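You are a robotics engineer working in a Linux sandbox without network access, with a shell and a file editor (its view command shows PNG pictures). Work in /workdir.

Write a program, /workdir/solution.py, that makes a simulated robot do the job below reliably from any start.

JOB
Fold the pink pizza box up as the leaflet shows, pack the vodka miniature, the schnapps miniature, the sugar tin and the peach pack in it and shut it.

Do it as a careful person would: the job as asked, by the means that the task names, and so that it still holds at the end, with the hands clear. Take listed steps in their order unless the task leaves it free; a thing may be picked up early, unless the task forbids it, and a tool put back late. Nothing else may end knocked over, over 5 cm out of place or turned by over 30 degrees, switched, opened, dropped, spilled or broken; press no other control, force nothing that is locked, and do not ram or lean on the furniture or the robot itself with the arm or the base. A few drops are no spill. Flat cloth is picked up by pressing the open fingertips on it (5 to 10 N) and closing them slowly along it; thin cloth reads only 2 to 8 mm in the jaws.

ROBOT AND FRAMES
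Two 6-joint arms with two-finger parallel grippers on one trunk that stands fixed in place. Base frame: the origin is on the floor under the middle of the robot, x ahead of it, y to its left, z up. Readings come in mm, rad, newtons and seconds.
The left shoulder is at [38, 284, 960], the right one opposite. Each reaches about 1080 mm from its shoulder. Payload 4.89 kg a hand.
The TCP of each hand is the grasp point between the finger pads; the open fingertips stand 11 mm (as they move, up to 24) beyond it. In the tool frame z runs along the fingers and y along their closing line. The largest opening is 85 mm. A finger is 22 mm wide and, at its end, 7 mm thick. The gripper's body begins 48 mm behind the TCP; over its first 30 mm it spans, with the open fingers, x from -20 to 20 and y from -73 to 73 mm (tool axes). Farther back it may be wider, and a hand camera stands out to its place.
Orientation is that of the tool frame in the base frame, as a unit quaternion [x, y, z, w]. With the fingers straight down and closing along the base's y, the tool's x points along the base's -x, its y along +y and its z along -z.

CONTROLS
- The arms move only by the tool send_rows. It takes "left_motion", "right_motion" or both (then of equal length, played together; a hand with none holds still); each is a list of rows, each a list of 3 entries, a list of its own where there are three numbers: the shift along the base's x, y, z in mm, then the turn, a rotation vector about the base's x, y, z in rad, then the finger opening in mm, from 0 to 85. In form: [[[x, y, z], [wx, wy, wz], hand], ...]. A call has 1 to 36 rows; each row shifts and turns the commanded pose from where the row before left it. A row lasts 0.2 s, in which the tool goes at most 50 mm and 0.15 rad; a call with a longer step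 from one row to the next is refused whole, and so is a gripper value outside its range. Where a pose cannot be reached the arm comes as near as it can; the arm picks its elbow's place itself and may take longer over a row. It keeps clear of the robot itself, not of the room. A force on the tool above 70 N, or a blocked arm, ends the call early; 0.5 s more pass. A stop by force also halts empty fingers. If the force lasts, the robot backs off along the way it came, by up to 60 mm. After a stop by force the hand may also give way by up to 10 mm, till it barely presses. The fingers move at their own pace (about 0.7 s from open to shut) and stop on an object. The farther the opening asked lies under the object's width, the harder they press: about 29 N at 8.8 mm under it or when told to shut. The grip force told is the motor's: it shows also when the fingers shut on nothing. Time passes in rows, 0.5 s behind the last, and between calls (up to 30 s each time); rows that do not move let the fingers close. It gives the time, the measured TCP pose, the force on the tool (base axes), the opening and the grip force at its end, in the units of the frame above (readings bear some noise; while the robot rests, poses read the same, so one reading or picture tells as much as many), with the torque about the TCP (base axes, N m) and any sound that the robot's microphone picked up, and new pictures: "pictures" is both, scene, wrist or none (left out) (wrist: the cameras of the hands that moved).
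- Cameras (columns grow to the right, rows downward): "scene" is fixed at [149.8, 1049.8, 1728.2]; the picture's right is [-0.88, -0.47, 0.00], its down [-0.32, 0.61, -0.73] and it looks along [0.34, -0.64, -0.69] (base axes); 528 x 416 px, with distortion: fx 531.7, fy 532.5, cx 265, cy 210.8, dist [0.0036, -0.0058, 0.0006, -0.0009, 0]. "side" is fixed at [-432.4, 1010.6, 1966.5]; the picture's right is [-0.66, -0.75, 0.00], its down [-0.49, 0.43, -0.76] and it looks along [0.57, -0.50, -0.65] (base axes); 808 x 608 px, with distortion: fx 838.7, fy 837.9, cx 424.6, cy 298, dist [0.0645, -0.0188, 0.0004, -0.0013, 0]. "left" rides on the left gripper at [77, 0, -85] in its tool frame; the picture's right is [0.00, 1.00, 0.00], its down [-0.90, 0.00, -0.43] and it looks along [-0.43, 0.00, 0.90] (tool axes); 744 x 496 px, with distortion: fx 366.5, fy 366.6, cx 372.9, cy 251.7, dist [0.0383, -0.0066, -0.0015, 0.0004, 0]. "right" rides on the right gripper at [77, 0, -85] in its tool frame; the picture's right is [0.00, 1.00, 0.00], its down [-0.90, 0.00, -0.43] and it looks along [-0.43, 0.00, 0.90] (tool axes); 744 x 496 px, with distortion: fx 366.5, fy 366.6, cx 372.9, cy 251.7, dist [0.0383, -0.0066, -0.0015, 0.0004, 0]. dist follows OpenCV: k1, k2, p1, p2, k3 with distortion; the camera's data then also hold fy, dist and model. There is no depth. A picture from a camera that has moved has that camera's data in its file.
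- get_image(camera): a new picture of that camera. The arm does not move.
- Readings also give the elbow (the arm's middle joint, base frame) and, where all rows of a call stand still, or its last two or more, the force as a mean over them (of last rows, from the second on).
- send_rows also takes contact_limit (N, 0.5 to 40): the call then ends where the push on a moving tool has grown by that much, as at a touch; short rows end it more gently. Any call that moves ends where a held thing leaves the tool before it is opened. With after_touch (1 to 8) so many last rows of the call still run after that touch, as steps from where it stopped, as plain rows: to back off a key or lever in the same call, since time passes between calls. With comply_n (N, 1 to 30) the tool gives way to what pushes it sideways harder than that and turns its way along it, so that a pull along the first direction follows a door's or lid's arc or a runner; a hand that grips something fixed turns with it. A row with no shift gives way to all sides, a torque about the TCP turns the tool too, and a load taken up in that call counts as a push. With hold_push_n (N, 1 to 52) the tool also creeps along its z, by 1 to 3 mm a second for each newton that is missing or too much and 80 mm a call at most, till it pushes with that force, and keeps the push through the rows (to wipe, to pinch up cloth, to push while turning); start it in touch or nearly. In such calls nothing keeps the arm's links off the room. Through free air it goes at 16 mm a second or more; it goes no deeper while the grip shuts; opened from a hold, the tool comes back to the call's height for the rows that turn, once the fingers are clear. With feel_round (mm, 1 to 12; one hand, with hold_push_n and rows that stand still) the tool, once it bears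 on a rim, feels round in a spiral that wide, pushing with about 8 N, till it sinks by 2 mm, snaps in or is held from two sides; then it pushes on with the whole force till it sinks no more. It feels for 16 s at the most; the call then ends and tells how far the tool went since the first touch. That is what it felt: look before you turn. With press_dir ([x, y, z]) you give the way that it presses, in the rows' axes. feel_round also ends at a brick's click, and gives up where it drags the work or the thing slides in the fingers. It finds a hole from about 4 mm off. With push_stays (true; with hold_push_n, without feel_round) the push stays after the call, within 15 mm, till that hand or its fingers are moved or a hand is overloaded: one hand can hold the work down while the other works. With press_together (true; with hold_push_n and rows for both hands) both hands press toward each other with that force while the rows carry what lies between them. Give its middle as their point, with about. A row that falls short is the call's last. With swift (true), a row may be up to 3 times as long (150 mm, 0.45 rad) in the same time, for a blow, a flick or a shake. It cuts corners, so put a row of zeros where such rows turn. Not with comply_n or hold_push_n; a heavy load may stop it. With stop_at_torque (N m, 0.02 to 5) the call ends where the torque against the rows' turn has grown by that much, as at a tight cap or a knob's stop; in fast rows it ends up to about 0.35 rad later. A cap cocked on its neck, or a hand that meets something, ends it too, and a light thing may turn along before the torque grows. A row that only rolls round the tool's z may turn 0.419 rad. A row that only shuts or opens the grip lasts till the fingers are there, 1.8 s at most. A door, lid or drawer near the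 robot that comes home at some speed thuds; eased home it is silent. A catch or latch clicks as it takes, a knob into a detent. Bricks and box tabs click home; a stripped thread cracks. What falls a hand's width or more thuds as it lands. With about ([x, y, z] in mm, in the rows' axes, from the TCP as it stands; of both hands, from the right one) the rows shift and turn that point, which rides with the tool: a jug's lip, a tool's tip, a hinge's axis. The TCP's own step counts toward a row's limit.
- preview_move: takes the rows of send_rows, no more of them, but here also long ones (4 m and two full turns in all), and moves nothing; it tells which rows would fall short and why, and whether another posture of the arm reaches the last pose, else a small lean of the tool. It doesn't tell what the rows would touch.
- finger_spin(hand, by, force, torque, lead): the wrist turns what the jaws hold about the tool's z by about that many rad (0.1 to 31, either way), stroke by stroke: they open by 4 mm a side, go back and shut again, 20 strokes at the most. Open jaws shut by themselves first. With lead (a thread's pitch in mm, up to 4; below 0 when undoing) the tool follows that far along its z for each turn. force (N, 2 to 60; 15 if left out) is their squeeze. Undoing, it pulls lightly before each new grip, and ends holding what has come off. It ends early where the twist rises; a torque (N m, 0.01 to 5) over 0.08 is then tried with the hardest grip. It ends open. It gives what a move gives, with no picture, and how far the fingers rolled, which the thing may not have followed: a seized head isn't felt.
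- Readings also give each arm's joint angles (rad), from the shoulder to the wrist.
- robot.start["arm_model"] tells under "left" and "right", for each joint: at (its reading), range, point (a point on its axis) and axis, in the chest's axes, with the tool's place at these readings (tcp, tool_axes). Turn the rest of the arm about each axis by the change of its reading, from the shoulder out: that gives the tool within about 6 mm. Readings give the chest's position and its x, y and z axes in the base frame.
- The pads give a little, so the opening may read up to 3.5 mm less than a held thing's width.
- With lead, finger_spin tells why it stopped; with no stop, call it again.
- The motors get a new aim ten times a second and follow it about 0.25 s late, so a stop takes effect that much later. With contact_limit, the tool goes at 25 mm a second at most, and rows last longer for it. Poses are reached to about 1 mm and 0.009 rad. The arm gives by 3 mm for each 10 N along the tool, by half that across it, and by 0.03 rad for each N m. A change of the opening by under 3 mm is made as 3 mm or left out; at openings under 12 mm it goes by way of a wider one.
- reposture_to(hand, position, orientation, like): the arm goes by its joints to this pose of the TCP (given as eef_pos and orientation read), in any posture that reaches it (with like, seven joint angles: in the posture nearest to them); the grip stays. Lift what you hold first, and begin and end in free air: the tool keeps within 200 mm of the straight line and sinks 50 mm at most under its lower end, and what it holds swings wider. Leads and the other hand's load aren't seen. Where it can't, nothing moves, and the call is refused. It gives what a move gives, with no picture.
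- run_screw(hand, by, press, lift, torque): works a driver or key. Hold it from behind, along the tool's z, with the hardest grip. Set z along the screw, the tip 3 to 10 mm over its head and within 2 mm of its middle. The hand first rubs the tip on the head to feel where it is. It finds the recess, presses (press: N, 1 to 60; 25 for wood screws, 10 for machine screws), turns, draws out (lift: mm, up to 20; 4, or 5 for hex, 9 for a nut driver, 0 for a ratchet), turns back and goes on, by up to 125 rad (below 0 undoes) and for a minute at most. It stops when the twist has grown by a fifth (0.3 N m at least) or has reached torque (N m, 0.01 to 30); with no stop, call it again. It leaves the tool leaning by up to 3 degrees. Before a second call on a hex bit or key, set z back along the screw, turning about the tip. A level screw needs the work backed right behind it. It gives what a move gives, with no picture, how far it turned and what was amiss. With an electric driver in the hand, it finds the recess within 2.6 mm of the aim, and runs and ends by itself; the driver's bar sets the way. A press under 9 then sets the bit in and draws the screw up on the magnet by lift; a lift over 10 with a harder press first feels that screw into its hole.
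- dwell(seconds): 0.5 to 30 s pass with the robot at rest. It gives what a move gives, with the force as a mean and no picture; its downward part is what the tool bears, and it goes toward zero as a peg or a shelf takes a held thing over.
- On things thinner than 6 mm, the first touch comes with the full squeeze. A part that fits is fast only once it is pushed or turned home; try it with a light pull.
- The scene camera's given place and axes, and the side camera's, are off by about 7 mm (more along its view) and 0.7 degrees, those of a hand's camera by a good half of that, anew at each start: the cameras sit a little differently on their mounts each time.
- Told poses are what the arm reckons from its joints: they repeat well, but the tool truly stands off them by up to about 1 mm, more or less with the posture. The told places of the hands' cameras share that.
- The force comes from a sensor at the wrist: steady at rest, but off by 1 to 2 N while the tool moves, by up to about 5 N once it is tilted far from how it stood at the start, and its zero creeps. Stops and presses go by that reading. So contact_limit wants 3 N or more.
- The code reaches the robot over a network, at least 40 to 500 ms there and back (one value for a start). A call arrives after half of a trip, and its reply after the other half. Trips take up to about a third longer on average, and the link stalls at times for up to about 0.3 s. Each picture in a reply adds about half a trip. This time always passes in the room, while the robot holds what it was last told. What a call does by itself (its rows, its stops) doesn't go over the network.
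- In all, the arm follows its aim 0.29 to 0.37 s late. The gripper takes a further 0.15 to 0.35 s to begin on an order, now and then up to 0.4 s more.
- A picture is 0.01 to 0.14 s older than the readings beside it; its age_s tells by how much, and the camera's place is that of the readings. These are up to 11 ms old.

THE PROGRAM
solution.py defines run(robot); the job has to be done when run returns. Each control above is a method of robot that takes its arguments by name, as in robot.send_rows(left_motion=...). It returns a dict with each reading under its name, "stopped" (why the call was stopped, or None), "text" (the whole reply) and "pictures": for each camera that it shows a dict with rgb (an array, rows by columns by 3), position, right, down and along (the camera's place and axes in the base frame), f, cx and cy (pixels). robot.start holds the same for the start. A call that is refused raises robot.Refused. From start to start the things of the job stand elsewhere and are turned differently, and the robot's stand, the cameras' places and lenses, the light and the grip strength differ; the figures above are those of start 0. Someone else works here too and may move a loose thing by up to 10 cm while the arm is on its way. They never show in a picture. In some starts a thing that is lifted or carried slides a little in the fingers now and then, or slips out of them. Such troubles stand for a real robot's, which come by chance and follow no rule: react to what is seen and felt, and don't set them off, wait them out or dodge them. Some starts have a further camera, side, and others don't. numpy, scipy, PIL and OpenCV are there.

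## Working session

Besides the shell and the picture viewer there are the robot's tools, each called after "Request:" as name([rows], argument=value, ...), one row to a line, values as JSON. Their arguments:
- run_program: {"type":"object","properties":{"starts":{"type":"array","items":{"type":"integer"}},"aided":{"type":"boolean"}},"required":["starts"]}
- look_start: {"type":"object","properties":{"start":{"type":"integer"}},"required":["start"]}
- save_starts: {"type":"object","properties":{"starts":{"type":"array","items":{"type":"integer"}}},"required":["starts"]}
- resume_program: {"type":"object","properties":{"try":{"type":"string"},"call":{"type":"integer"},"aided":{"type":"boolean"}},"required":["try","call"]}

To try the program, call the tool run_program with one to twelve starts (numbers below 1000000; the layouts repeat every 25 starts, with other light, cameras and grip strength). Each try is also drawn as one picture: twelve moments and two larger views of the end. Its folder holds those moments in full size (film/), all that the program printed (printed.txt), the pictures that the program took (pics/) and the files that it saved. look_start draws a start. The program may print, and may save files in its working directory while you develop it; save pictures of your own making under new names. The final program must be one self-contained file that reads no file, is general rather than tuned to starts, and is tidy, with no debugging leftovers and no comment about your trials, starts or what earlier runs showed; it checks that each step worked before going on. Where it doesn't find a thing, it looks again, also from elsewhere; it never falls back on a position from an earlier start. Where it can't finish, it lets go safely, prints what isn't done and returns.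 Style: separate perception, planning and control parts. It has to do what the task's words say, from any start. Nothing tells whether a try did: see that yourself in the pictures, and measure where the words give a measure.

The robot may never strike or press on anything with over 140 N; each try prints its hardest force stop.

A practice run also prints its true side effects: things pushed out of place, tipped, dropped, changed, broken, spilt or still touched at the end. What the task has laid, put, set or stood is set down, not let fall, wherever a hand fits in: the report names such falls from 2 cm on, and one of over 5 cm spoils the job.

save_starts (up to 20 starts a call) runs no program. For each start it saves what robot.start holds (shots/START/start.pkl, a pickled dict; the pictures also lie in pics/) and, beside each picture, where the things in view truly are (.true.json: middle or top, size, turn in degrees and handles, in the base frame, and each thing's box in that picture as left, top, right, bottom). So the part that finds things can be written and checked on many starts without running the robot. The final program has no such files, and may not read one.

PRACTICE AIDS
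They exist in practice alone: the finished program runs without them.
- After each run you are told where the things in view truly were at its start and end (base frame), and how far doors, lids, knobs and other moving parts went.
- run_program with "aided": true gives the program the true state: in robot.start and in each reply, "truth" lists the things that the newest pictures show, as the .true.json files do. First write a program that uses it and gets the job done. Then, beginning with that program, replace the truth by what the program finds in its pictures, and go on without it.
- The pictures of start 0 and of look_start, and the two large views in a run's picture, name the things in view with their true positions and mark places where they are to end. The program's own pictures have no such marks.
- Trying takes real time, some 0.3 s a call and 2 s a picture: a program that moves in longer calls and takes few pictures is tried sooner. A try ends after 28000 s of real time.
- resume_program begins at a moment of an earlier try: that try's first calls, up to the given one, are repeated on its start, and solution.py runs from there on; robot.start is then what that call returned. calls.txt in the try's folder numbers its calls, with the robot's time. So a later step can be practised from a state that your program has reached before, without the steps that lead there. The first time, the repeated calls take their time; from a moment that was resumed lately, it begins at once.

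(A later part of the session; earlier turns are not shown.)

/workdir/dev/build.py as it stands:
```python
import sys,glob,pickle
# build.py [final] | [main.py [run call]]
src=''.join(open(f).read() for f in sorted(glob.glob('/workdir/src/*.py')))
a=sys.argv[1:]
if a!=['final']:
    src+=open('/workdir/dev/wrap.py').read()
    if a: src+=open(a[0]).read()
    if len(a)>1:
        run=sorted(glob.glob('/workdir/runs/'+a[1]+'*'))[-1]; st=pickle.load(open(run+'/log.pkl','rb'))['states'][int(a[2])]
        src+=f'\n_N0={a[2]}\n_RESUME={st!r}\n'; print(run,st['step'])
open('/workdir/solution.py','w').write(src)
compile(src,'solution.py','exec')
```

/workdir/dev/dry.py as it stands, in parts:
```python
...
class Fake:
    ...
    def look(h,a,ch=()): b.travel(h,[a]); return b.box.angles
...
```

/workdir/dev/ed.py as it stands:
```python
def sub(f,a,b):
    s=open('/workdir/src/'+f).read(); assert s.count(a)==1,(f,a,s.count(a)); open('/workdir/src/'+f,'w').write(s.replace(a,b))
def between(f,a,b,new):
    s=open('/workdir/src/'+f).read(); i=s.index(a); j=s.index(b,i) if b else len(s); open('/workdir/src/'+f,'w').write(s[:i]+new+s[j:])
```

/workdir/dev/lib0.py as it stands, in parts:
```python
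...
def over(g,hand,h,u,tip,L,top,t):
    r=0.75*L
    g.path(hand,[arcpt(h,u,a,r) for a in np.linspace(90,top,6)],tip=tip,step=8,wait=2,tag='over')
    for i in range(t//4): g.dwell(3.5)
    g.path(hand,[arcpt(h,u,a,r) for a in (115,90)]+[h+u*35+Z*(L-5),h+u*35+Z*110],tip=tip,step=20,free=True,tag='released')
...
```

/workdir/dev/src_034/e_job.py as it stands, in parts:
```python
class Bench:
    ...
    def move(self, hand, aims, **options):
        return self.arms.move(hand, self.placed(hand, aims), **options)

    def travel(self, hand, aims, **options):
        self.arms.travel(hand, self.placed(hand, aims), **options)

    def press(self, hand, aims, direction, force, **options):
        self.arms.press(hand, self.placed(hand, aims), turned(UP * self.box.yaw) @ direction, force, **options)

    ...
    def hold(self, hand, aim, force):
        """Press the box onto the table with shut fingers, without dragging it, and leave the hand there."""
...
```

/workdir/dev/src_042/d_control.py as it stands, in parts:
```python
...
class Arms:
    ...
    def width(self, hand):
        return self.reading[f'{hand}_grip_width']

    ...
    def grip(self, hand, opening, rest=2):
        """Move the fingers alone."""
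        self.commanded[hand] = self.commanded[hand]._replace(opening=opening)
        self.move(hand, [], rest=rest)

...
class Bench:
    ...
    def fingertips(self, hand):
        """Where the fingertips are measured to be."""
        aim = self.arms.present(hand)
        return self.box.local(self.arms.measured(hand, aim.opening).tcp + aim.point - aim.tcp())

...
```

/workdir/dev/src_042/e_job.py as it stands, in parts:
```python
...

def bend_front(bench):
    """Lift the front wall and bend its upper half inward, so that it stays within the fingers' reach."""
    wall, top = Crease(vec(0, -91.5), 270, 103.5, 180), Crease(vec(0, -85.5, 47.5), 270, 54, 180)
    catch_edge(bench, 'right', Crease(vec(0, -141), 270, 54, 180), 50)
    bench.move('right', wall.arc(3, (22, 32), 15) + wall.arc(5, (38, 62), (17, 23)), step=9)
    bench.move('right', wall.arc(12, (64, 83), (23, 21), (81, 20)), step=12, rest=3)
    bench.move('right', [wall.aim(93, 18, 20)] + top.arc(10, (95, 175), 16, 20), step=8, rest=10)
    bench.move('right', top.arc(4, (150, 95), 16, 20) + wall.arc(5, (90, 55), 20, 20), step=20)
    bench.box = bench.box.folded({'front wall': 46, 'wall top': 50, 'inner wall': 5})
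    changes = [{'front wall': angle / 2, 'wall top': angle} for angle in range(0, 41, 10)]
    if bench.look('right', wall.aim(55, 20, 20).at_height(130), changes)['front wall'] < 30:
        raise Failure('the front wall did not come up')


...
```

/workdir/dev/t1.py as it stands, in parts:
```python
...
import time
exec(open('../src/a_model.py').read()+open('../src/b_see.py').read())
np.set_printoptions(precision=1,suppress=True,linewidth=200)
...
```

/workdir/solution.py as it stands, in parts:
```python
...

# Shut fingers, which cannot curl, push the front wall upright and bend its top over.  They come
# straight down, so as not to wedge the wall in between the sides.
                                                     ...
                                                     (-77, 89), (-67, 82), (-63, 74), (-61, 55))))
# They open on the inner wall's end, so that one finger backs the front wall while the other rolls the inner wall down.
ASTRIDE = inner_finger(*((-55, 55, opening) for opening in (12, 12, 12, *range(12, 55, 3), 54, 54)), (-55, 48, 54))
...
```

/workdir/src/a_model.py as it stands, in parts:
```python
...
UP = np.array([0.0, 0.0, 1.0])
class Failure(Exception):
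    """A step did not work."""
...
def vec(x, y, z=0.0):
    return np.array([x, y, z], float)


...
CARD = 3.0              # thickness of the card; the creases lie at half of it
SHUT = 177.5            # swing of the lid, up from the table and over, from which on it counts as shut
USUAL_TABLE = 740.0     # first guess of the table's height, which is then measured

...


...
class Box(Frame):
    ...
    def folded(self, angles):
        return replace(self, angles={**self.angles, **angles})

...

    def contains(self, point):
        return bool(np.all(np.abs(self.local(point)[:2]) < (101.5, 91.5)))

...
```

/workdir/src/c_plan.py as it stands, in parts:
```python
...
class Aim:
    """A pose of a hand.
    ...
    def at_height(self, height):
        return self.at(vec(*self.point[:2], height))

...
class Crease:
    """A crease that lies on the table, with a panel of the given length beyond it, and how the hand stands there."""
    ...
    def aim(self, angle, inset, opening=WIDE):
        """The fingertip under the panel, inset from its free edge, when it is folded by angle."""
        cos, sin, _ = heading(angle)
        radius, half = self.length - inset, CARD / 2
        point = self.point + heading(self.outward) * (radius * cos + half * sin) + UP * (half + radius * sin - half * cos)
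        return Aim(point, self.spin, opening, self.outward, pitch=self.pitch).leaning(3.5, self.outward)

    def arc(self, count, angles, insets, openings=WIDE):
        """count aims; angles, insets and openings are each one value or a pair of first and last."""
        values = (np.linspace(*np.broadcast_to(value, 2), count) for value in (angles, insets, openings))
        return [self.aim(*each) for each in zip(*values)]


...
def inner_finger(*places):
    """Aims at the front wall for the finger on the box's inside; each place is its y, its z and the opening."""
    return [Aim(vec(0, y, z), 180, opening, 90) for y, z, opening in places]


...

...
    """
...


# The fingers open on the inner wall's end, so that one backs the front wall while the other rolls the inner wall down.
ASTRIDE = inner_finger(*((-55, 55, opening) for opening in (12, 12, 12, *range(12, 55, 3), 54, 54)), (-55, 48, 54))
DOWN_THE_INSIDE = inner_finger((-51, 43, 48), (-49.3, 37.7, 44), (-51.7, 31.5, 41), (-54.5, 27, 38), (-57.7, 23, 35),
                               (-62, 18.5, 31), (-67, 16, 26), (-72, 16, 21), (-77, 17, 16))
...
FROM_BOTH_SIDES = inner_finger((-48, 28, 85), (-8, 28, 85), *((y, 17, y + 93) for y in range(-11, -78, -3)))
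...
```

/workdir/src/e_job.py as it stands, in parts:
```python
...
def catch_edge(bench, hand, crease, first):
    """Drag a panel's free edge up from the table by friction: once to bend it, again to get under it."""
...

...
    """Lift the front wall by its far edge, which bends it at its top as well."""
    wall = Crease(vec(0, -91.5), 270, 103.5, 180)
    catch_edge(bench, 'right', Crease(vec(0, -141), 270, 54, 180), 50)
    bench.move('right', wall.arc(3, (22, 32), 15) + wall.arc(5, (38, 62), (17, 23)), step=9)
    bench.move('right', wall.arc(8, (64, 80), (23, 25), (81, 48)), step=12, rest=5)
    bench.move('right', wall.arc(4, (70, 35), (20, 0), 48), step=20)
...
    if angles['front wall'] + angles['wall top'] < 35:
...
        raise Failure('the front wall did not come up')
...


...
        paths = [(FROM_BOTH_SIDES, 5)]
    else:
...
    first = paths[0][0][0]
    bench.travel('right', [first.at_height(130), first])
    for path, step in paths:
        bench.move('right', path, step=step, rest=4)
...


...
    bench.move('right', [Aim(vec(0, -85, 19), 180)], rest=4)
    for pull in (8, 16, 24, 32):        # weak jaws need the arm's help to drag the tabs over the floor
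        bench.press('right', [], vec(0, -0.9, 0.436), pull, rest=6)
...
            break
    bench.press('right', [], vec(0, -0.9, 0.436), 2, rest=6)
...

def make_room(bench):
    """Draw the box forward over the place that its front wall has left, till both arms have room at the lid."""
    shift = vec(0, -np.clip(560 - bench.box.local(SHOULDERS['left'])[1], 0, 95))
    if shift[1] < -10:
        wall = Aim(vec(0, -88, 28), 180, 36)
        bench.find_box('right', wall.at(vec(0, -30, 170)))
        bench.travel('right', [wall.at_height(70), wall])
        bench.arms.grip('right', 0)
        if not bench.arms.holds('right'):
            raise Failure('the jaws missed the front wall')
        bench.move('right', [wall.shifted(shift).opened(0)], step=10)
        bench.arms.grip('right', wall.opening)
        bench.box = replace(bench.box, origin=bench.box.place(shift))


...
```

View /workdir/dev/m.png

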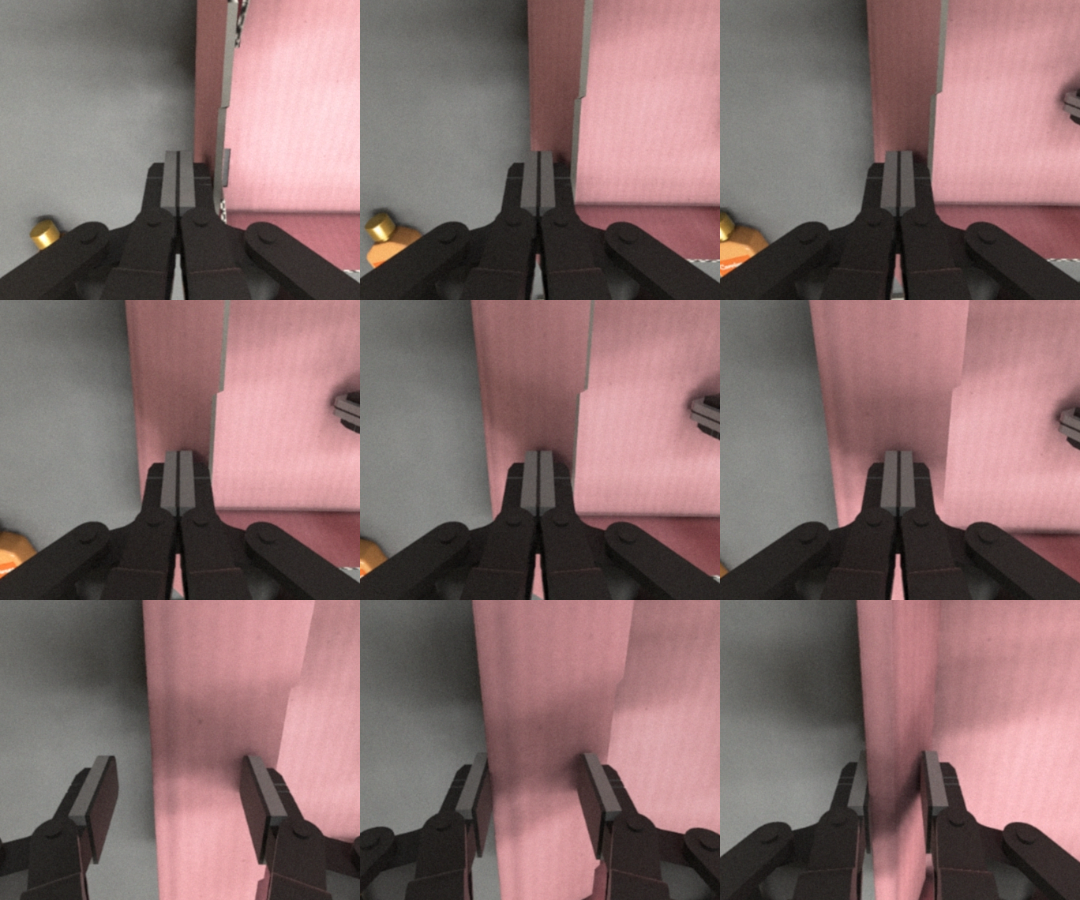

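```bash
cd /workdir && python3 - <<'E'
import sys; sys.path.insert(0,'dev')
from ed import *
between('c_plan.py','# Shut fingers, which cannot curl','# They open on the inner','''def over_the_top(peak):
    """Shut fingers, which cannot curl, push the front wall upright and bend its top over.

    They come straight down, so as not to wedge the wall in between the sides.
    """
    places = (-205, 40), (-175, 48), (-150, 62), (-120, 80), (-95, 88), (-77, 89), (-67, 82), (-63, 74), (-61, 55)
    return inner_finger(*((y, min(z, peak), 0) for y, z in places))


''')
sub('c_plan.py',"# They open on the inner wall's end, so that one finger backs","# The fingers open on the inner wall's end, so that one backs")
sub('a_model.py','''USUAL_TABLE = 740.0     # first guess of the table's height, which is then measured
''','''USUAL_TABLE = 740.0     # first guess of the table's height, which is then measured

# How the front stands when it is let go after each stage of its folding.
LIFTED, BENT_OVER, SPRUNG_BACK, ROLLED_IN = (
    {'front wall': wall, 'wall top': top, 'inner wall': inner, 'left front ear': ears, 'right front ear': ears}
    for wall, top, inner, ears in ((26, 26, 3, 83), (48, 58, 5, 84), (61, 64, 42, 86), (89.5, 88, 91, 90)))
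''')
sub('a_model.py','''    def contains(self, point):''','''    def stands(self, angles):
        return angles.items() <= self.angles.items()

    def contains(self, point):''')
between('e_job.py','def bend_front','def make_room','''def lift_front(bench):
    """Lift the front wall by its far edge, which bends it at its top as well."""
    wall = Crease(vec(0, -91.5), 270, 103.5, 180)
    catch_edge(bench, 'right', Crease(vec(0, -141), 270, 54, 180), 50)
    bench.move('right', wall.arc(3, (22, 32), 15) + wall.arc(5, (38, 62), (17, 23)), step=9)
    bench.move('right', wall.arc(8, (64, 80), (23, 25), (81, 48)), step=12, rest=5)
    bench.move('right', wall.arc(4, (70, 35), (20, 0), 48), step=20)
    bench.box = bench.box.folded(LIFTED)
    lower = [{'front wall': angle, 'wall top': angle} for angle in (0, 7, 14)]
    angles = bench.look('right', wall.aim(55, 20, 20).at_height(130), lower)
    if angles['front wall'] + angles['wall top'] < 35:
        bench.box = bench.box.folded({name: angles[name] for name in lower[0]})
        raise Failure('the front wall did not come up')
    bench.box = bench.box.folded(LIFTED)


def roll_down(bench):
    """Roll the inner wall down over the ears, till the two walls are between the jaws."""
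    if bench.box.stands(SPRUNG_BACK):
        paths = [(FROM_BOTH_SIDES, 5)]
    else:
        paths = [(over_the_top(89 if bench.box.stands(LIFTED) else 70), 6), (ASTRIDE, 3), (DOWN_THE_INSIDE, 2)]
        bench.box = bench.box.folded(BENT_OVER)
    first = paths[0][0][0]
    bench.travel('right', [first.at_height(130), first])
    for path, step in paths:
        bench.move('right', path, step=step, rest=4)
    if bench.arms.width('right') > 27 or bench.fingertips('right')[2] > 26:
        bench.move('right', inner_finger((-62, 34, 48), (-62, 75, 48)), step=4)
        raise Failure('the inner wall did not go down')
    bench.box = bench.box.folded(SPRUNG_BACK)


def pinch_front(bench):
    """Pinch the inner wall to the front wall, so that the tabs come over their slots and stay there."""
    bench.move('right', [Aim(vec(0, -85, 19), 180)], rest=4)
    for pull in (8, 16, 24, 32):        # weak jaws need the arm's help to drag the tabs over the floor
        bench.press('right', [], vec(0, -0.9, 0.436), pull, rest=6)
        if bench.arms.width('right') < 11 or bench.fingertips('right')[1] < -100:
            break
    bench.press('right', [], vec(0, -0.9, 0.436), 2, rest=6)
    bench.arms.grip('right', 30)
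    bench.travel('right', [Aim(vec(0, -88, 75), 180, 30)])
    bench.box = bench.box.folded(ROLLED_IN)
    upright = bench.look('right', Aim(vec(0, -110, 130), 180, 30), [SPRUNG_BACK])['front wall'] > 80
    bench.box = bench.box.folded(ROLLED_IN if upright else SPRUNG_BACK)
    if not upright:
        raise Failure('the inner wall sprang back')


def press_tabs_home(bench):
    on_top = Aim(vec(0, -86, 56), 180)
    bench.travel('right', [on_top.at_height(80)])
    bench.travel('right', [on_top], step=8)
    for force in (24, 32, 40, 50):
        bench.press('right', [], -UP, force, rest=10)
        if bench.arms.clicks >= 2:
            return
        if bench.fingertips('right')[2] < 42:
            bench.box = bench.box.folded(SPRUNG_BACK)
            break
    raise Failure('the tabs did not click')


def lock_front(bench):
    bench.hold('left', Aim(vec(0, 45, CARD), 90, pitch=25), 40)
    if not any(map(bench.box.stands, (LIFTED, BENT_OVER, SPRUNG_BACK, ROLLED_IN))):
        lift_front(bench)
    if not bench.box.stands(ROLLED_IN):
        roll_down(bench)
        pinch_front(bench)
    press_tabs_home(bench)


''')
E
cat > dev/lk.sh <<'E'
#!/bin/bash
grep "lift_front:[4-9]\|roll_down\|pinch_front\|press_tabs\|heard\|Error\|Failure" /workdir/runs/$1/log.txt | head -${2:-24} | sed -E 's/ [0-9]+s / /; s/<lock_front:[0-9]//; s/err[^]]*\][-+][0-9.]+//; s/\[.stopped in row ([0-9]+) \((left|right) hand\): (.{22})[^]]*\]/STOP\1 \3/' | cut -c1-160
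E
cat dev/dry.py; sed -n 1,12p dev/t_put.py
```

```text
from dv import *
import dv,sys
from scipy.spatial.distance import cdist
W=pickle.load(open('/workdir/dev/walls.pkl','rb'))
def spheres(hand,tcp,R,w):
    sp,ro,pi=tool_angles(R); aim=Aim(tcp,sp,w,None,ro,pi); aim=aim.shifted(R@aim.tip()); side=1 if hand=='left' else -1
    S=SHOULDERS[hand]; e=forearm_end(hand,aim); d=e-S; D=np.linalg.norm(d); n=heading(azimuth_of(d)+90); up=np.cross(d/D,n)
    a=(425**2-392**2+D*D)/(2*D); el=S+d/D*a+up*np.sqrt(max(425**2-a*a,0)); o=-side*n; z=R[:,2]; wr=tcp-242*z; j5=e+134*o; l=(wr-j5)/100
    C=[(S+138*o,el+138*o,56),(el+160*o,el-10*o,58),(el,e,42),(e-5*o,j5,42),(j5-20*l,wr,42),(wr-20*z,tcp-110*z,42),(tcp-70*z+(46+w/10)*R[:,1],tcp-70*z-(46+w/10)*R[:,1],19),(tcp+R@vec(77,25,-95),tcp+R@vec(77,-25,-95),20)]
    C+=[(aim.point+s*(w/2+5)*R[:,1]-8*z,aim.point+s*(w/2+12)*R[:,1]-50*z,12) for s in(1,-1)]
    j6=np.degrees(np.arctan2(np.cross(-l,R[:,0])@-z,-l@R[:,0]))
    return np.concatenate([np.c_[np.linspace(p,q,k),[r]*k,[i]*k] for i,(p,q,r) in enumerate(C) for k in[int(np.linalg.norm(p-q)/25)+2]]),D,j6
NAMES='upper elbow fore w1 w2 w3 knuck cam fing fing'.split()
class Fake:
    def __init__(s,i):
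        s.start=start(i); s.i=i; s.st={h:[np.array(s.start[h+'_eef_pos']),Rotation.from_quat(s.start[h+'_orientation']).as_matrix(),85.] for h in HANDS}; s.worst={}; s.t=0
        s.sp={h:spheres(h,*s.st[h])[0] for h in HANDS}
        t=truth(i)['pink pizza box']; s.box=Box(vec(*t['centre'][:2],740),t['yaw'])
    def rec(s,k,v,what):
        if v<s.worst.get(k,(1e9,))[0]: s.worst[k]=(round(v),what)
    def reply(s,text='',stopped=None):
        o=dict(text=text+'\nheard: click, click',stopped=stopped)
        for h,(p,R,w) in s.st.items(): o.update({h+'_eef_pos':p,h+'_orientation':Rotation.from_matrix(R).as_quat(),h+'_force':np.zeros(3),h+'_grip_width':max(w,2),h+'_finger_force':20*(sys._getframe(1).f_locals.get('tag','').startswith(('pack>','make_room>grip')) and not 'see_th' in sys._getframe(1).f_locals['tag'] and w!=36)})
        return o
    def dwell(s,seconds): s.t+=seconds; return s.reply()
    def send_rows(s,**kw):
        f=sys._getframe(1); names=[]
        while f:
            if f.f_code.co_name not in('move','travel','<module>','<listcomp>'): names.append(f"{f.f_code.co_name}:{f.f_lineno-f.f_code.co_firstlineno}")
            f=f.f_back
        tag=names[-1].split(':')[0]+'>'+'<'.join(names[:2]); full=s.title+'>'+names[0]
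        for h in HANDS:
            rows=kw.get(h+'_motion',[]); st=s.st[h]; other=HANDS[h=='left']
            if kw.get('contact_limit')==3: rows=rows[:len(rows)//2]
            for k,(d,w,g) in enumerate(rows):
                assert np.linalg.norm(d)<=50 and np.linalg.norm(w)<=.15 and 0<=g<=85,(tag,d,w,g)
                st[0]=st[0]+d; st[1]=Rotation.from_rotvec(w).as_matrix()@st[1]; st[2]=g; s.t+=.2
                if k%2 and k<len(rows)-1: continue
                a,D,j6=spheres(h,*st); s.sp[h]=a; b=s.sp[other]
                M=cdist(a[:,:3],b[:,:3])-a[:,3:4]-b[:,3]; u,v=np.unravel_index(M.argmin(),M.shape)
                s.rec('arm '+s.title,M.min(),f'{full} {h[0]}{NAMES[int(a[u,4])]}-{NAMES[int(b[v,4])]}')
                s.rec('reach',(816-D)*4,full); s.rec('j6',(175-abs(j6))*3,full); s.rec('near',D-170,full)
                s.rec('wall',(a[:,:3]@W[s.i][0]-W[s.i][1]-a[:,3]).min()+10,full)
        s.t+=.75
        return s.reply('as much as was asked','x') if kw.get('contact_limit',9)<5 else s.reply()

def one(i):
    f=Fake(i); b=Bench(f); T=truth(i); out=[]
    b.view=lambda c:None; b.arms.holds=lambda h:sys._getframe(1).f_code.co_name!='park'
    def look(h,a,ch=()): b.travel(h,[a]); return b.box.angles
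    b.look=look; b.find_box=look; b.box_has_moved=lambda:False; b.fingertips=lambda h:sys._getframe(1).f_locals['aim'].point
    things={n:Thing(vec(*T[n]['centre'][:2],740),T[n]['yaw']+90,n) for n in GOODS}
    dv.find_things=lambda *a:dict(things); dv.find_wall=lambda *a:Wall(*W[i])
    def sl(bench,thing,shift): SL(bench,thing,shift); things[thing.name]=bench.things[thing.name]; out.append(f'SLIDE {thing.name[:4]} {shift[:2]}')
    dv.slide=sl
    def ap(bench,name): r=AP(bench,name); things.pop(name); out.append(f'p{r[0].pitch}'); return r
    dv.approach=ap
    def ml(bench): bench.travel("right",[LID_LOOKOUT]); return bench.box.angles["lid"]+bench.box.angles["back wall"]
    dv.measure_lid=ml
    dv.search_box=lambda *a:f.box; dv.calibrate=lambda *a:(replace(f.box,origin=f.box.origin.copy()),{}); dv.agreement=lambda *a:1
    try:
        for f.title,step,*args in STEPS: step(b,*args); b.clear_hands()
    except Failure as e: out.append(f'FAIL {f.title} {e}')
    return f"{i} {round(f.t)} {' '.join(out)} {[(k.split()[0],)+v for k,v in f.worst.items() if v[0]<16]}"
SL=dv.slide; AP=dv.approach
from multiprocessing import Pool
for r in Pool(4).imap(one,[int(x) for x in sys.argv[1:]] or range(25)): print(r)
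from dv import *
from collections import defaultdict
S=defaultdict(list)
for d in sorted(sum((glob.glob('/workdir/runs/'+a+'*') for a in sys.argv[1].split(',')),[])):
    vs=[v for v in logged(d.split('/')[-1]) if any('shut_lid' in t for t in v['tag'])]
    if not vs: continue
    v=vs[0]; b=Box(*v['true'])
    for n,k in GOODS.items():
        t=v['T'][n]; turn=round(((t['yaw']+90-b.yaw)%360)/180)%2*180 if 'mini' in n else 0
        S[n[:4],turn].append((b.local(t['centre'])-k.slot)[:2])
for k,a in sorted(S.items()): a=np.array(a); print(k,len(a),'x',np.sort(a[:,0]),'y',a[:,1].mean().round(1),a[:,1].std().round(1))
```

```bash
cd /workdir && python3 - <<'E'
s=open('dev/dry.py').read()
s=s.replace("b.fingertips=lambda h:sys._getframe(1).f_locals['aim'].point","ft=b.fingertips; b.fingertips=lambda h:sys._getframe(1).f_locals['aim'].point if 'aim' in sys._getframe(1).f_locals else ft(h)")
open('dev/dry.py','w').write(s)
E
python3 dev/build.py && cd dev && time python3 dry.py 2>&1 | cut -c1-230
```

```text
0 845 p0 p0 p10 p0 [('arm', 11, 'fold the left wing>park:9 rcam-w2')]
1 881 p15 p0 p5 SLIDE peac [-56.4  20.5] p25 [('arm', 15, 'fold the left wing>park:9 rcam-w2')]
2 877 p25 p0 p15 p0 []
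3 862 p0 p10 p20 p5 []
4 883 p0 p0 SLIDE suga [-37.6  13.7] p30 p30 []
5 855 p0 p0 p20 p20 []
6 858 p0 p0 p15 p15 [('arm', 11, 'fold the left wing>park:9 rcam-w2')]
7 859 p30 p0 p10 p10 [('arm', 14, 'fold the left wing>park:9 rcam-w2')]
8 866 p0 p0 p5 p5 [('arm', 11, 'fold the left wing>park:9 rcam-w2')]
9 859 p0 p10 p5 p30 []
10 860 p20 p5 p0 p5 []
11 872 p0 p5 p0 p10 [('arm', 10, 'fold the left wing>park:9 rcam-w2'), ('arm', 10, 'shut the lid>shut_lid:12 lcam-knuck')]
12 862 p0 p0 p20 p20 []
13 899 SLIDE vodk [-37.6  13.7] p30 p5 p10 SLIDE peac [-131.6   47.9] p20 []
14 865 p0 p5 p5 p30 [('arm', 8, 'shut the lid>shut_lid:13 lcam-knuck')]
15 865 p0 p0 p15 SLIDE peac [-37.6  13.7] p30 [('arm', 12, 'fold the left wing>park:9 rcam-w2')]
16 854 p0 p0 p15 p10 []
17 848 p0 p0 p15 p5 []
18 919 p0 p10 SLIDE suga [-20.  -34.6] p25 SLIDE peac [-103.4   37.6] p10 [('arm', 11, 'shut the lid>shut_lid:13 lcam-knuck')]
19 866 p0 p0 p25 p10 []
20 886 p0 p10 SLIDE suga [-37.6  13.7] p25 p20 [('arm', 8, 'shut the lid>shut_lid:12 lcam-knuck')]
21 857 p0 p0 p10 p25 []
22 863 p0 p10 p25 p15 []
23 861 p0 p0 p25 p20 [('arm', 12, 'shut the lid>shut_lid:12 lcam-knuck')]
24 856 p0 p5 p20 p0 [('arm', 7, 'fold the left wing>park:9 rcam-w2')]
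real	0m21.431s
user	0m41.878s
sys	0m0.269s
```

```bash
cd /workdir && python3 dev/build.py && rm -rf dev/src_051 && cp -r src dev/src_051
```

```text
(no output)
```

Request:
run_program(starts=[27,32,37,39,40,41,42,44,46,47,48,49], aided=true)

```text
start 27: the program ran to its end; ended at 940 s after 379 calls; force stops 0; side effects: none; picture: runs/051_start27/film.png
truly, at the start (base frame, mm): pink pizza box middle [730.0, 126.0, 741.0], turned 23.0 degrees; vodka miniature middle [959.0, -20.0, 750.0], turned 129.0 degrees; pink pizza box inside top [729.0, 127.0, 743.0], turned 23.0 degrees; schnapps miniature middle [770.0, -223.0, 750.0], turned 35.0 degrees; sugar tin middle [981.0, -220.0, 750.0], turned -5.0 degrees; peach pack middle [878.0, -170.0, 750.0], turned 7.0 degrees; pink pizza box left back ear middle [569.0, 183.0, 741.0], turned to 0.0 degrees (shut 90.0, open 0.0); pink pizza box left side middle [614.0, 77.0, 741.0], turned to 0.0 degrees (shut 90.0, open 0.0); pink pizza box left lid wing middle [533.0, 293.0, 741.0], turned to 0.0 degrees (shut 90.0, open 0.0); pink pizza box back wall middle [685.0, 233.0, 741.0], turned to -0.0 degrees (shut 90.0, open 0.0); pink pizza box lid middle [641.0, 335.0, 741.0], turned to 0.0 degrees (shut 90.0, open 0.0); pink pizza box left front ear middle [660.0, -32.0, 741.0], turned to -0.0 degrees (shut 90.0, open 0.0); pink pizza box inner wall middle [797.0, -32.0, 741.0], turned to 0.0 degrees (shut 90.0, open 0.0); pink pizza box wall top middle [786.0, -7.0, 741.0], turned to -0.0 degrees (shut 90.0, open 0.0); pink pizza box front wall middle [775.0, 19.0, 741.0], turned to -0.0 degrees (shut 90.0, open 0.0); pink pizza box lid flap middle [600.0, 433.0, 741.0], turned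 to 0.0 degrees (shut 90.0, open 0.0)
truly, at the end (base frame, mm): pink pizza box middle [736.0, 90.0, 741.0], turned 23.0 degrees; vodka miniature middle [684.0, 111.0, 753.0], turned 113.0 degrees; schnapps miniature middle [713.0, 52.0, 753.0], turned 114.0 degrees; sugar tin middle [761.0, 147.0, 753.0], turned 92.0 degrees; peach pack middle [794.0, 87.0, 753.0], turned -66.0 degrees; pink pizza box left side middle [643.0, 50.0, 766.0], turned to 89.9 degrees (shut 90.0, open 0.0); pink pizza box left lid wing middle [647.0, 56.0, 770.0], turned to 94.0 degrees (shut 90.0, open 0.0); pink pizza box left front ear middle [705.0, -19.0, 766.0], turned to 89.6 degrees (shut 90.0, open 0.0); pink pizza box left back ear middle [633.0, 142.0, 766.0], turned to 89.4 degrees (shut 90.0, open 0.0); pink pizza box wall top middle [772.0, 9.0, 791.0], turned to 89.2 degrees (shut 90.0, open 0.0); pink pizza box inner wall middle [770.0, 13.0, 767.0], turned to 90.0 degrees (shut 90.0, open 0.0); pink pizza box lid flap middle [768.0, 17.0, 767.0], turned to 86.1 degrees (shut 90.0, open 0.0); pink pizza box front wall middle [773.0, 6.0, 766.0], turned to 89.4 degrees (shut 90.0, open 0.0); pink pizza box lid middle [734.0, 97.0, 789.0], turned to 93.6 degrees (shut 90.0, open 0.0)
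truly, parts that move: pink pizza box left back ear turns from 90 (shut) to 0 (open) degrees: 0 at the start, -48.4 to 156.9 on the way, 89.4 at the end; pink pizza box left side turns from 90 (shut) to 0 (open) degrees: 0 at the start, 0 to 151.7 on the way, 89.9 at the end; pink pizza box left lid wing turns from 90 (shut) to 0 (open) degrees: 0 at the start, 0 to 159.2 on the way, 94 at the end; pink pizza box back wall turns from 90 (shut) to 0 (open) degrees: -0 at the start, -0.1 to 90.5 on the way, 87.5 at the end; pink pizza box lid turns from 90 (shut) to 0 (open) degrees: 0 at the start, 0 to 93.6 on the way, 93.6 at the end; pink pizza box left front ear turns from 90 (shut) to 0 (open) degrees: -0 at the start, -48.4 to 140 on the way, 89.6 at the end; pink pizza box inner wall turns from 90 (shut) to 0 (open) degrees: 0 at the start, 0 to 109.5 on the way, 90 at the end; pink pizza box wall top turns from 90 (shut) to 0 (open) degrees: -0 at the start, -0 to 96.4 on the way, 89.2 at the end
The box is folded, packed and shut.
calls 379 cpu 28

start 32: the program ran to its end; ended at 482 s after 191 calls; force stops 0; side effects: none; picture: runs/051_start32/film.png
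truly, at the start (base frame, mm): pink pizza box middle [685.0, 221.0, 741.0], turned 49.0 degrees; vodka miniature middle [788.0, -283.0, 750.0], turned -34.0 degrees; pink pizza box inside top [684.0, 222.0, 743.0], turned 49.0 degrees; schnapps miniature middle [729.0, -158.0, 750.0], turned -34.0 degrees; sugar tin middle [622.0, -42.0, 750.0], turned 112.0 degrees; peach pack middle [857.0, -162.0, 750.0], turned -56.0 degrees; pink pizza box left back ear middle [515.0, 203.0, 741.0], turned to 0.0 degrees (shut 90.0, open 0.0); pink pizza box left lid wing middle [436.0, 286.0, 741.0], turned to 0.0 degrees (shut 90.0, open 0.0); pink pizza box back wall middle [598.0, 298.0, 741.0], turned to -0.0 degrees (shut 90.0, open 0.0); pink pizza box lid middle [515.0, 371.0, 741.0], turned to 0.0 degrees (shut 90.0, open 0.0); pink pizza box left side middle [602.0, 126.0, 741.0], turned to 0.0 degrees (shut 90.0, open 0.0); pink pizza box lid flap middle [435.0, 442.0, 741.0], turned to 0.0 degrees (shut 90.0, open 0.0); pink pizza box right back ear middle [682.0, 392.0, 741.0], turned to 0.0 degrees (shut 90.0, open 0.0); pink pizza box right lid wing middle [590.0, 460.0, 741.0], turned to 0.0 degrees (shut 90.0, open 0.0); pink pizza box left front ear middle [690.0, 48.0, 741.0], turned to -0.0 degrees (shut 90.0, open 0.0); pink pizza box right side middle [769.0, 315.0, 741.0], turned to 0.0 degrees (shut 90.0, open 0.0)
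truly, at the end (base frame, mm): pink pizza box middle [685.0, 220.0, 742.0], turned 48.0 degrees; vodka miniature middle [788.0, -283.0, 750.0], turned -34.0 degrees; pink pizza box inside top [684.0, 222.0, 743.0], turned 48.0 degrees; schnapps miniature middle [729.0, -158.0, 750.0], turned -34.0 degrees; sugar tin middle [622.0, -42.0, 750.0], turned 112.0 degrees; peach pack middle [857.0, -162.0, 750.0], turned -56.0 degrees; pink pizza box lid flap middle [437.0, 444.0, 742.0], turned to 0.0 degrees (shut 90.0, open 0.0); pink pizza box right lid wing middle [591.0, 461.0, 742.0], turned to 0.0 degrees (shut 90.0, open 0.0); pink pizza box lid middle [516.0, 373.0, 742.0], turned to -0.0 degrees (shut 90.0, open 0.0); pink pizza box left lid wing middle [436.0, 288.0, 742.0], turned to 0.0 degrees (shut 90.0, open 0.0); pink pizza box left side middle [616.0, 144.0, 766.0], turned to 87.4 degrees (shut 90.0, open 0.0); pink pizza box left back ear middle [525.0, 212.0, 765.0], turned to -22.4 degrees (shut 90.0, open 0.0); pink pizza box left front ear middle [704.0, 104.0, 767.0], turned to 82.5 degrees (shut 90.0, open 0.0); pink pizza box right back ear middle [674.0, 380.0, 765.0], turned to -16.1 degrees (shut 90.0, open 0.0); pink pizza box back wall middle [598.0, 298.0, 742.0], turned to 0.0 degrees (shut 90.0, open 0.0)
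truly, parts that move: pink pizza box left back ear turns from 90 (shut) to 0 (open) degrees: 0 at the start, -46.4 to 0 on the way, -22.4 at the end; pink pizza box left lid wing turns from 90 (shut) to 0 (open) degrees: 0 at the start, 0 to 0 on the way, 0 at the end; pink pizza box back wall turns from 90 (shut) to 0 (open) degrees: -0 at the start, -0 to -0 on the way, 0 at the end; pink pizza box lid turns from 90 (shut) to 0 (open) degrees: 0 at the start, 0 to 0 on the way, -0 at the end; pink pizza box left side turns from 90 (shut) to 0 (open) degrees: 0 at the start, 0 to 151.2 on the way, 87.4 at the end; pink pizza box lid flap turns from 90 (shut) to 0 (open) degrees: 0 at the start, 0 to 0 on the way, 0 at the end; pink pizza box right back ear turns from 90 (shut) to 0 (open) degrees: 0 at the start, -35.6 to 0 on the way, -16.1 at the end; pink pizza box right lid wing turns from 90 (shut) to 0 (open) degrees: 0 at the start, 0 to 0 on the way, 0 at the end
Trying to lock the front wall: the inner wall did not go down.
Trying to lock the front wall: the inner wall sprang back.
Trying to lock the front wall: the box was not found.
Trying to lock the front wall: the tabs did not click.
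Not done: lock the front wall, make room for the lid, fold the right back ear, fold the left back ear, raise the back wall, fold the right wing, fold the left wing, fold the flap, pack the vodka miniature, pack the schnapps miniature, pack the sugar tin, pack the peach pack, shut the lid.
calls 191 cpu 9

start 37: the program ran to its end; ended at 1043 s after 392 calls; force stops 0; side effects: none; picture: runs/051_start37/film.png
truly, at the start (base frame, mm): pink pizza box middle [634.0, 282.0, 741.0], turned 14.0 degrees; vodka miniature middle [716.0, -164.0, 750.0], turned -75.0 degrees; pink pizza box inside top [633.0, 284.0, 743.0], turned 14.0 degrees; schnapps miniature middle [796.0, 44.0, 750.0], turned -30.0 degrees; sugar tin middle [883.0, 133.0, 750.0], turned 177.0 degrees; peach pack middle [936.0, -112.0, 750.0], turned -157.0 degrees; pink pizza box left back ear middle [483.0, 363.0, 741.0], turned to 0.0 degrees (shut 90.0, open 0.0); pink pizza box back wall middle [605.0, 395.0, 741.0], turned to -0.0 degrees (shut 90.0, open 0.0); pink pizza box left lid wing middle [464.0, 476.0, 741.0], turned to 0.0 degrees (shut 90.0, open 0.0); pink pizza box left side middle [512.0, 251.0, 741.0], turned to 0.0 degrees (shut 90.0, open 0.0); pink pizza box lid middle [577.0, 502.0, 741.0], turned to 0.0 degrees (shut 90.0, open 0.0); pink pizza box right back ear middle [727.0, 425.0, 741.0], turned to 0.0 degrees (shut 90.0, open 0.0); pink pizza box lid flap middle [551.0, 605.0, 741.0], turned to 0.0 degrees (shut 90.0, open 0.0); pink pizza box left front ear middle [541.0, 137.0, 741.0], turned to -0.0 degrees (shut 90.0, open 0.0); pink pizza box right lid wing middle [689.0, 534.0, 741.0], turned to 0.0 degrees (shut 90.0, open 0.0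); pink pizza box right side middle [756.0, 313.0, 741.0], turned to 0.0 degrees (shut 90.0, open 0.0)
truly, at the end (base frame, mm): pink pizza box middle [653.0, 182.0, 741.0], turned 14.0 degrees; vodka miniature middle [605.0, 217.0, 753.0], turned -76.0 degrees; pink pizza box inside top [652.0, 183.0, 743.0], turned 14.0 degrees; schnapps miniature middle [620.0, 152.0, 753.0], turned -76.0 degrees; peach pack middle [705.0, 170.0, 753.0], turned -77.0 degrees; pink pizza box left front ear middle [604.0, 79.0, 766.0], turned to 89.6 degrees (shut 90.0, open 0.0); pink pizza box left side middle [554.0, 158.0, 766.0], turned to 89.8 degrees (shut 90.0, open 0.0); pink pizza box left lid wing middle [559.0, 163.0, 770.0], turned to 94.6 degrees (shut 90.0, open 0.0); pink pizza box wall top middle [674.0, 96.0, 790.0], turned to 91.1 degrees (shut 90.0, open 0.0); pink pizza box front wall middle [675.0, 93.0, 766.0], turned to 89.4 degrees (shut 90.0, open 0.0); pink pizza box inner wall middle [673.0, 100.0, 766.0], turned to 88.1 degrees (shut 90.0, open 0.0); pink pizza box lid flap middle [672.0, 104.0, 768.0], turned to 86.4 degrees (shut 90.0, open 0.0); pink pizza box lid middle [651.0, 189.0, 789.0], turned to 93.3 degrees (shut 90.0, open 0.0)
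truly, parts that move: pink pizza box left back ear turns from 90 (shut) to 0 (open) degrees: 0 at the start, -41 to 154.9 on the way, 89.4 at the end; pink pizza box back wall turns from 90 (shut) to 0 (open) degrees: -0 at the start, -0.1 to 90.6 on the way, 87.5 at the end; pink pizza box left lid wing turns from 90 (shut) to 0 (open) degrees: 0 at the start, 0 to 160.2 on the way, 94.6 at the end; pink pizza box left side turns from 90 (shut) to 0 (open) degrees: 0 at the start, 0 to 149.9 on the way, 89.8 at the end; pink pizza box lid turns from 90 (shut) to 0 (open) degrees: 0 at the start, 0 to 93.3 on the way, 93.3 at the end; pink pizza box right back ear turns from 90 (shut) to 0 (open) degrees: 0 at the start, -30.2 to 155.4 on the way, 91.6 at the end; pink pizza box lid flap turns from 90 (shut) to 0 (open) degrees: 0 at the start, 0 to 125.9 on the way, 86.4 at the end; pink pizza box left front ear turns from 90 (shut) to 0 (open) degrees: -0 at the start, -41.1 to 141.3 on the way, 89.6 at the end
The box is folded, packed and shut.
calls 392 cpu 31

start 39: the program ran to its end; ended at 927 s after 377 calls; force stops 0; side effects: none; picture: runs/051_start39/film.png
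truly, at the start (base frame, mm): pink pizza box middle [767.0, 103.0, 741.0], turned 49.0 degrees; vodka miniature middle [682.0, -145.0, 750.0], turned -93.0 degrees; pink pizza box inside top [766.0, 104.0, 743.0], turned 49.0 degrees; schnapps miniature middle [853.0, -237.0, 750.0], turned 64.0 degrees; sugar tin middle [888.0, -138.0, 750.0], turned 67.0 degrees; peach pack middle [1020.0, -127.0, 750.0], turned 77.0 degrees; pink pizza box lid middle [597.0, 253.0, 741.0], turned to 0.0 degrees (shut 90.0, open 0.0); pink pizza box left lid wing middle [518.0, 168.0, 741.0], turned to 0.0 degrees (shut 90.0, open 0.0); pink pizza box back wall middle [680.0, 180.0, 741.0], turned to -0.0 degrees (shut 90.0, open 0.0); pink pizza box lid flap middle [516.0, 323.0, 741.0], turned to 0.0 degrees (shut 90.0, open 0.0); pink pizza box left back ear middle [597.0, 85.0, 741.0], turned to 0.0 degrees (shut 90.0, open 0.0); pink pizza box right lid wing middle [671.0, 342.0, 741.0], turned to 0.0 degrees (shut 90.0, open 0.0); pink pizza box right back ear middle [763.0, 274.0, 741.0], turned to 0.0 degrees (shut 90.0, open 0.0); pink pizza box left side middle [684.0, 8.0, 741.0], turned to 0.0 degrees (shut 90.0, open 0.0); pink pizza box right side middle [851.0, 198.0, 741.0], turned to 0.0 degrees (shut 90.0, open 0.0); pink pizza box left front ear middle [773.0, -69.0, 741.0], turned to -0.0 degrees (shut 90.0, open 0.0)
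truly, at the end (base frame, mm): pink pizza box middle [766.0, 98.0, 741.0], turned 49.0 degrees; vodka miniature middle [715.0, 99.0, 753.0], turned -40.0 degrees; pink pizza box inside top [765.0, 99.0, 743.0], turned 49.0 degrees; schnapps miniature middle [763.0, 54.0, 753.0], turned 140.0 degrees; sugar tin middle [765.0, 163.0, 753.0], turned 118.0 degrees; peach pack middle [818.0, 118.0, 753.0], turned 139.0 degrees; pink pizza box left side middle [700.0, 21.0, 766.0], turned to 89.7 degrees (shut 90.0, open 0.0); pink pizza box left lid wing middle [700.0, 28.0, 769.0], turned to 93.2 degrees (shut 90.0, open 0.0); pink pizza box left back ear middle [651.0, 99.0, 766.0], turned to 89.4 degrees (shut 90.0, open 0.0); pink pizza box left front ear middle [786.0, -14.0, 766.0], turned to 89.6 degrees (shut 90.0, open 0.0)
truly, parts that move: pink pizza box lid turns from 90 (shut) to 0 (open) degrees: 0 at the start, 0 to 93.7 on the way, 93.7 at the end; pink pizza box left lid wing turns from 90 (shut) to 0 (open) degrees: 0 at the start, 0 to 158.4 on the way, 93.2 at the end; pink pizza box back wall turns from 90 (shut) to 0 (open) degrees: -0 at the start, -0 to 90.6 on the way, 87.5 at the end; pink pizza box lid flap turns from 90 (shut) to 0 (open) degrees: 0 at the start, 0 to 129.9 on the way, 86 at the end; pink pizza box left back ear turns from 90 (shut) to 0 (open) degrees: 0 at the start, -36.4 to 156.8 on the way, 89.4 at the end; pink pizza box right lid wing turns from 90 (shut) to 0 (open) degrees: 0 at the start, 0 to 159.7 on the way, 94.1 at the end; pink pizza box right back ear turns from 90 (shut) to 0 (open) degrees: 0 at the start, -43.1 to 154.5 on the way, 90.8 at the end; pink pizza box left side turns from 90 (shut) to 0 (open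) degrees: 0 at the start, 0 to 148.7 on the way, 89.7 at the end
The box is folded, packed and shut.
calls 377 cpu 28

start 40: the program ran to its end; ended at 1033 s after 385 calls; force stops 0; side effects: none; picture: runs/051_start40/film.png
truly, at the start (base frame, mm): pink pizza box middle [659.0, 201.0, 741.0], turned 47.0 degrees; vodka miniature middle [720.0, -76.0, 750.0], turned 136.0 degrees; pink pizza box inside top [658.0, 202.0, 743.0], turned 47.0 degrees; schnapps miniature middle [852.0, -97.0, 750.0], turned 139.0 degrees; sugar tin middle [817.0, -268.0, 750.0], turned 125.0 degrees; peach pack middle [1004.0, 24.0, 750.0], turned 123.0 degrees; pink pizza box back wall middle [573.0, 280.0, 741.0], turned to -0.0 degrees (shut 90.0, open 0.0); pink pizza box left back ear middle [488.0, 187.0, 741.0], turned to 0.0 degrees (shut 90.0, open 0.0); pink pizza box left side middle [573.0, 108.0, 741.0], turned to 0.0 degrees (shut 90.0, open 0.0); pink pizza box right back ear middle [659.0, 372.0, 741.0], turned to 0.0 degrees (shut 90.0, open 0.0); pink pizza box right side middle [744.0, 293.0, 741.0], turned to 0.0 degrees (shut 90.0, open 0.0); pink pizza box lid middle [492.0, 355.0, 741.0], turned to 0.0 degrees (shut 90.0, open 0.0); pink pizza box front wall middle [744.0, 122.0, 741.0], turned to -0.0 degrees (shut 90.0, open 0.0); pink pizza box left lid wing middle [411.0, 272.0, 741.0], turned to 0.0 degrees (shut 90.0, open 0.0); pink pizza box right lid wing middle [568.0, 442.0, 741.0], turned to 0.0 degrees (shut 90.0, open 0.0); pink pizza box wall top middle [765.0, 103.0, 741.0], turned to -0.0 degrees (shut 90.0, open 0.0)
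truly, at the end (base frame, mm): pink pizza box middle [660.0, 194.0, 741.0], turned 47.0 degrees; vodka miniature middle [605.0, 192.0, 753.0], turned 136.0 degrees; pink pizza box inside top [659.0, 195.0, 743.0], turned 47.0 degrees; schnapps miniature middle [651.0, 146.0, 753.0], turned 137.0 degrees; sugar tin middle [658.0, 253.0, 753.0], turned -135.0 degrees; peach pack middle [709.0, 208.0, 753.0], turned 137.0 degrees; pink pizza box left side middle [590.0, 120.0, 766.0], turned to 89.8 degrees (shut 90.0, open 0.0); pink pizza box left lid wing middle [592.0, 128.0, 770.0], turned to 96.0 degrees (shut 90.0, open 0.0); pink pizza box left front ear middle [675.0, 80.0, 766.0], turned to 89.6 degrees (shut 90.0, open 0.0); pink pizza box left back ear middle [545.0, 201.0, 766.0], turned to 89.4 degrees (shut 90.0, open 0.0); pink pizza box wall top middle [724.0, 133.0, 791.0], turned to 88.1 degrees (shut 90.0, open 0.0); pink pizza box right back ear middle [647.0, 308.0, 766.0], turned to 89.4 degrees (shut 90.0, open 0.0); pink pizza box lid middle [655.0, 199.0, 789.0], turned to 93.2 degrees (shut 90.0, open 0.0)
truly, parts that move: pink pizza box back wall turns from 90 (shut) to 0 (open) degrees: -0 at the start, -0.1 to 90.6 on the way, 87.5 at the end; pink pizza box left back ear turns from 90 (shut) to 0 (open) degrees: 0 at the start, -36.5 to 156.2 on the way, 89.4 at the end; pink pizza box left side turns from 90 (shut) to 0 (open) degrees: 0 at the start, 0 to 148.7 on the way, 89.8 at the end; pink pizza box right back ear turns from 90 (shut) to 0 (open) degrees: 0 at the start, -40.2 to 154.8 on the way, 89.4 at the end; pink pizza box right side turns from 90 (shut) to 0 (open) degrees: 0 at the start, 0 to 149.7 on the way, 89.8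 at the end; pink pizza box lid turns from 90 (shut) to 0 (open) degrees: 0 at the start, 0 to 93.3 on the way, 93.2 at the end; pink pizza box front wall turns from 90 (shut) to 0 (open) degrees: -0 at the start, -0 to 90 on the way, 89.4 at the end; pink pizza box left lid wing turns from 90 (shut) to 0 (open) degrees: 0 at the start, 0 to 162.6 on the way, 96 at the end
The box is folded, packed and shut.
calls 385 cpu 28

start 41: the program ran to its end; ended at 226 s after 117 calls; force stops 0; side effects: none; picture: runs/051_start41/film.png
truly, at the start (base frame, mm): pink pizza box middle [696.0, 216.0, 741.0], turned 46.0 degrees; vodka miniature middle [632.0, -60.0, 750.0], turned -23.0 degrees; pink pizza box inside top [695.0, 218.0, 743.0], turned 46.0 degrees; schnapps miniature middle [699.0, -203.0, 750.0], turned -160.0 degrees; sugar tin middle [896.0, 43.0, 750.0], turned 67.0 degrees; peach pack middle [790.0, -219.0, 750.0], turned -176.0 degrees; pink pizza box right back ear middle [700.0, 387.0, 741.0], turned to 0.0 degrees (shut 90.0, open 0.0); leaflet middle [897.0, 424.0, 873.0], turned -59.0 degrees; pink pizza box back wall middle [612.0, 297.0, 741.0], turned to -0.0 degrees (shut 90.0, open 0.0); pink pizza box right side middle [784.0, 307.0, 741.0], turned to 0.0 degrees (shut 90.0, open 0.0); pink pizza box right lid wing middle [611.0, 460.0, 741.0], turned to 0.0 degrees (shut 90.0, open 0.0); pink pizza box lid middle [533.0, 374.0, 741.0], turned to 0.0 degrees (shut 90.0, open 0.0); pink pizza box left back ear middle [525.0, 206.0, 741.0], turned to 0.0 degrees (shut 90.0, open 0.0); pink pizza box right front ear middle [868.0, 226.0, 741.0], turned to -0.0 degrees (shut 90.0, open 0.0); pink pizza box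 front wall middle [780.0, 136.0, 741.0], turned to -0.0 degrees (shut 90.0, open 0.0); pink pizza box left lid wing middle [450.0, 293.0, 741.0], turned to 0.0 degrees (shut 90.0, open 0.0)
truly, at the end (base frame, mm): pink pizza box middle [696.0, 216.0, 742.0], turned 46.0 degrees; vodka miniature middle [632.0, -60.0, 750.0], turned -23.0 degrees; pink pizza box inside top [695.0, 218.0, 743.0], turned 46.0 degrees; schnapps miniature middle [699.0, -203.0, 750.0], turned -160.0 degrees; sugar tin middle [896.0, 43.0, 750.0], turned 67.0 degrees; peach pack middle [790.0, -219.0, 750.0], turned -176.0 degrees; pink pizza box lid flap middle [456.0, 448.0, 741.0], turned to 0.0 degrees (shut 90.0, open 0.0); pink pizza box right lid wing middle [611.0, 460.0, 742.0], turned to 0.0 degrees (shut 90.0, open 0.0); pink pizza box lid middle [533.0, 374.0, 741.0], turned to -0.0 degrees (shut 90.0, open 0.0); pink pizza box left side middle [608.0, 126.0, 742.0], turned to 0.0 degrees (shut 90.0, open 0.0); pink pizza box left lid wing middle [450.0, 293.0, 741.0], turned to 0.0 degrees (shut 90.0, open 0.0); pink pizza box left front ear middle [693.0, 44.0, 742.0], turned to 0.0 degrees (shut 90.0, open 0.0); pink pizza box left back ear middle [525.0, 206.0, 742.0], turned to 0.0 degrees (shut 90.0, open 0.0); pink pizza box right back ear middle [700.0, 387.0, 742.0], turned to 0.0 degrees (shut 90.0, open 0.0); pink pizza box back wall middle [612.0, 297.0, 742.0], turned to 0.0 degrees (shut 90.0, open 0.0)
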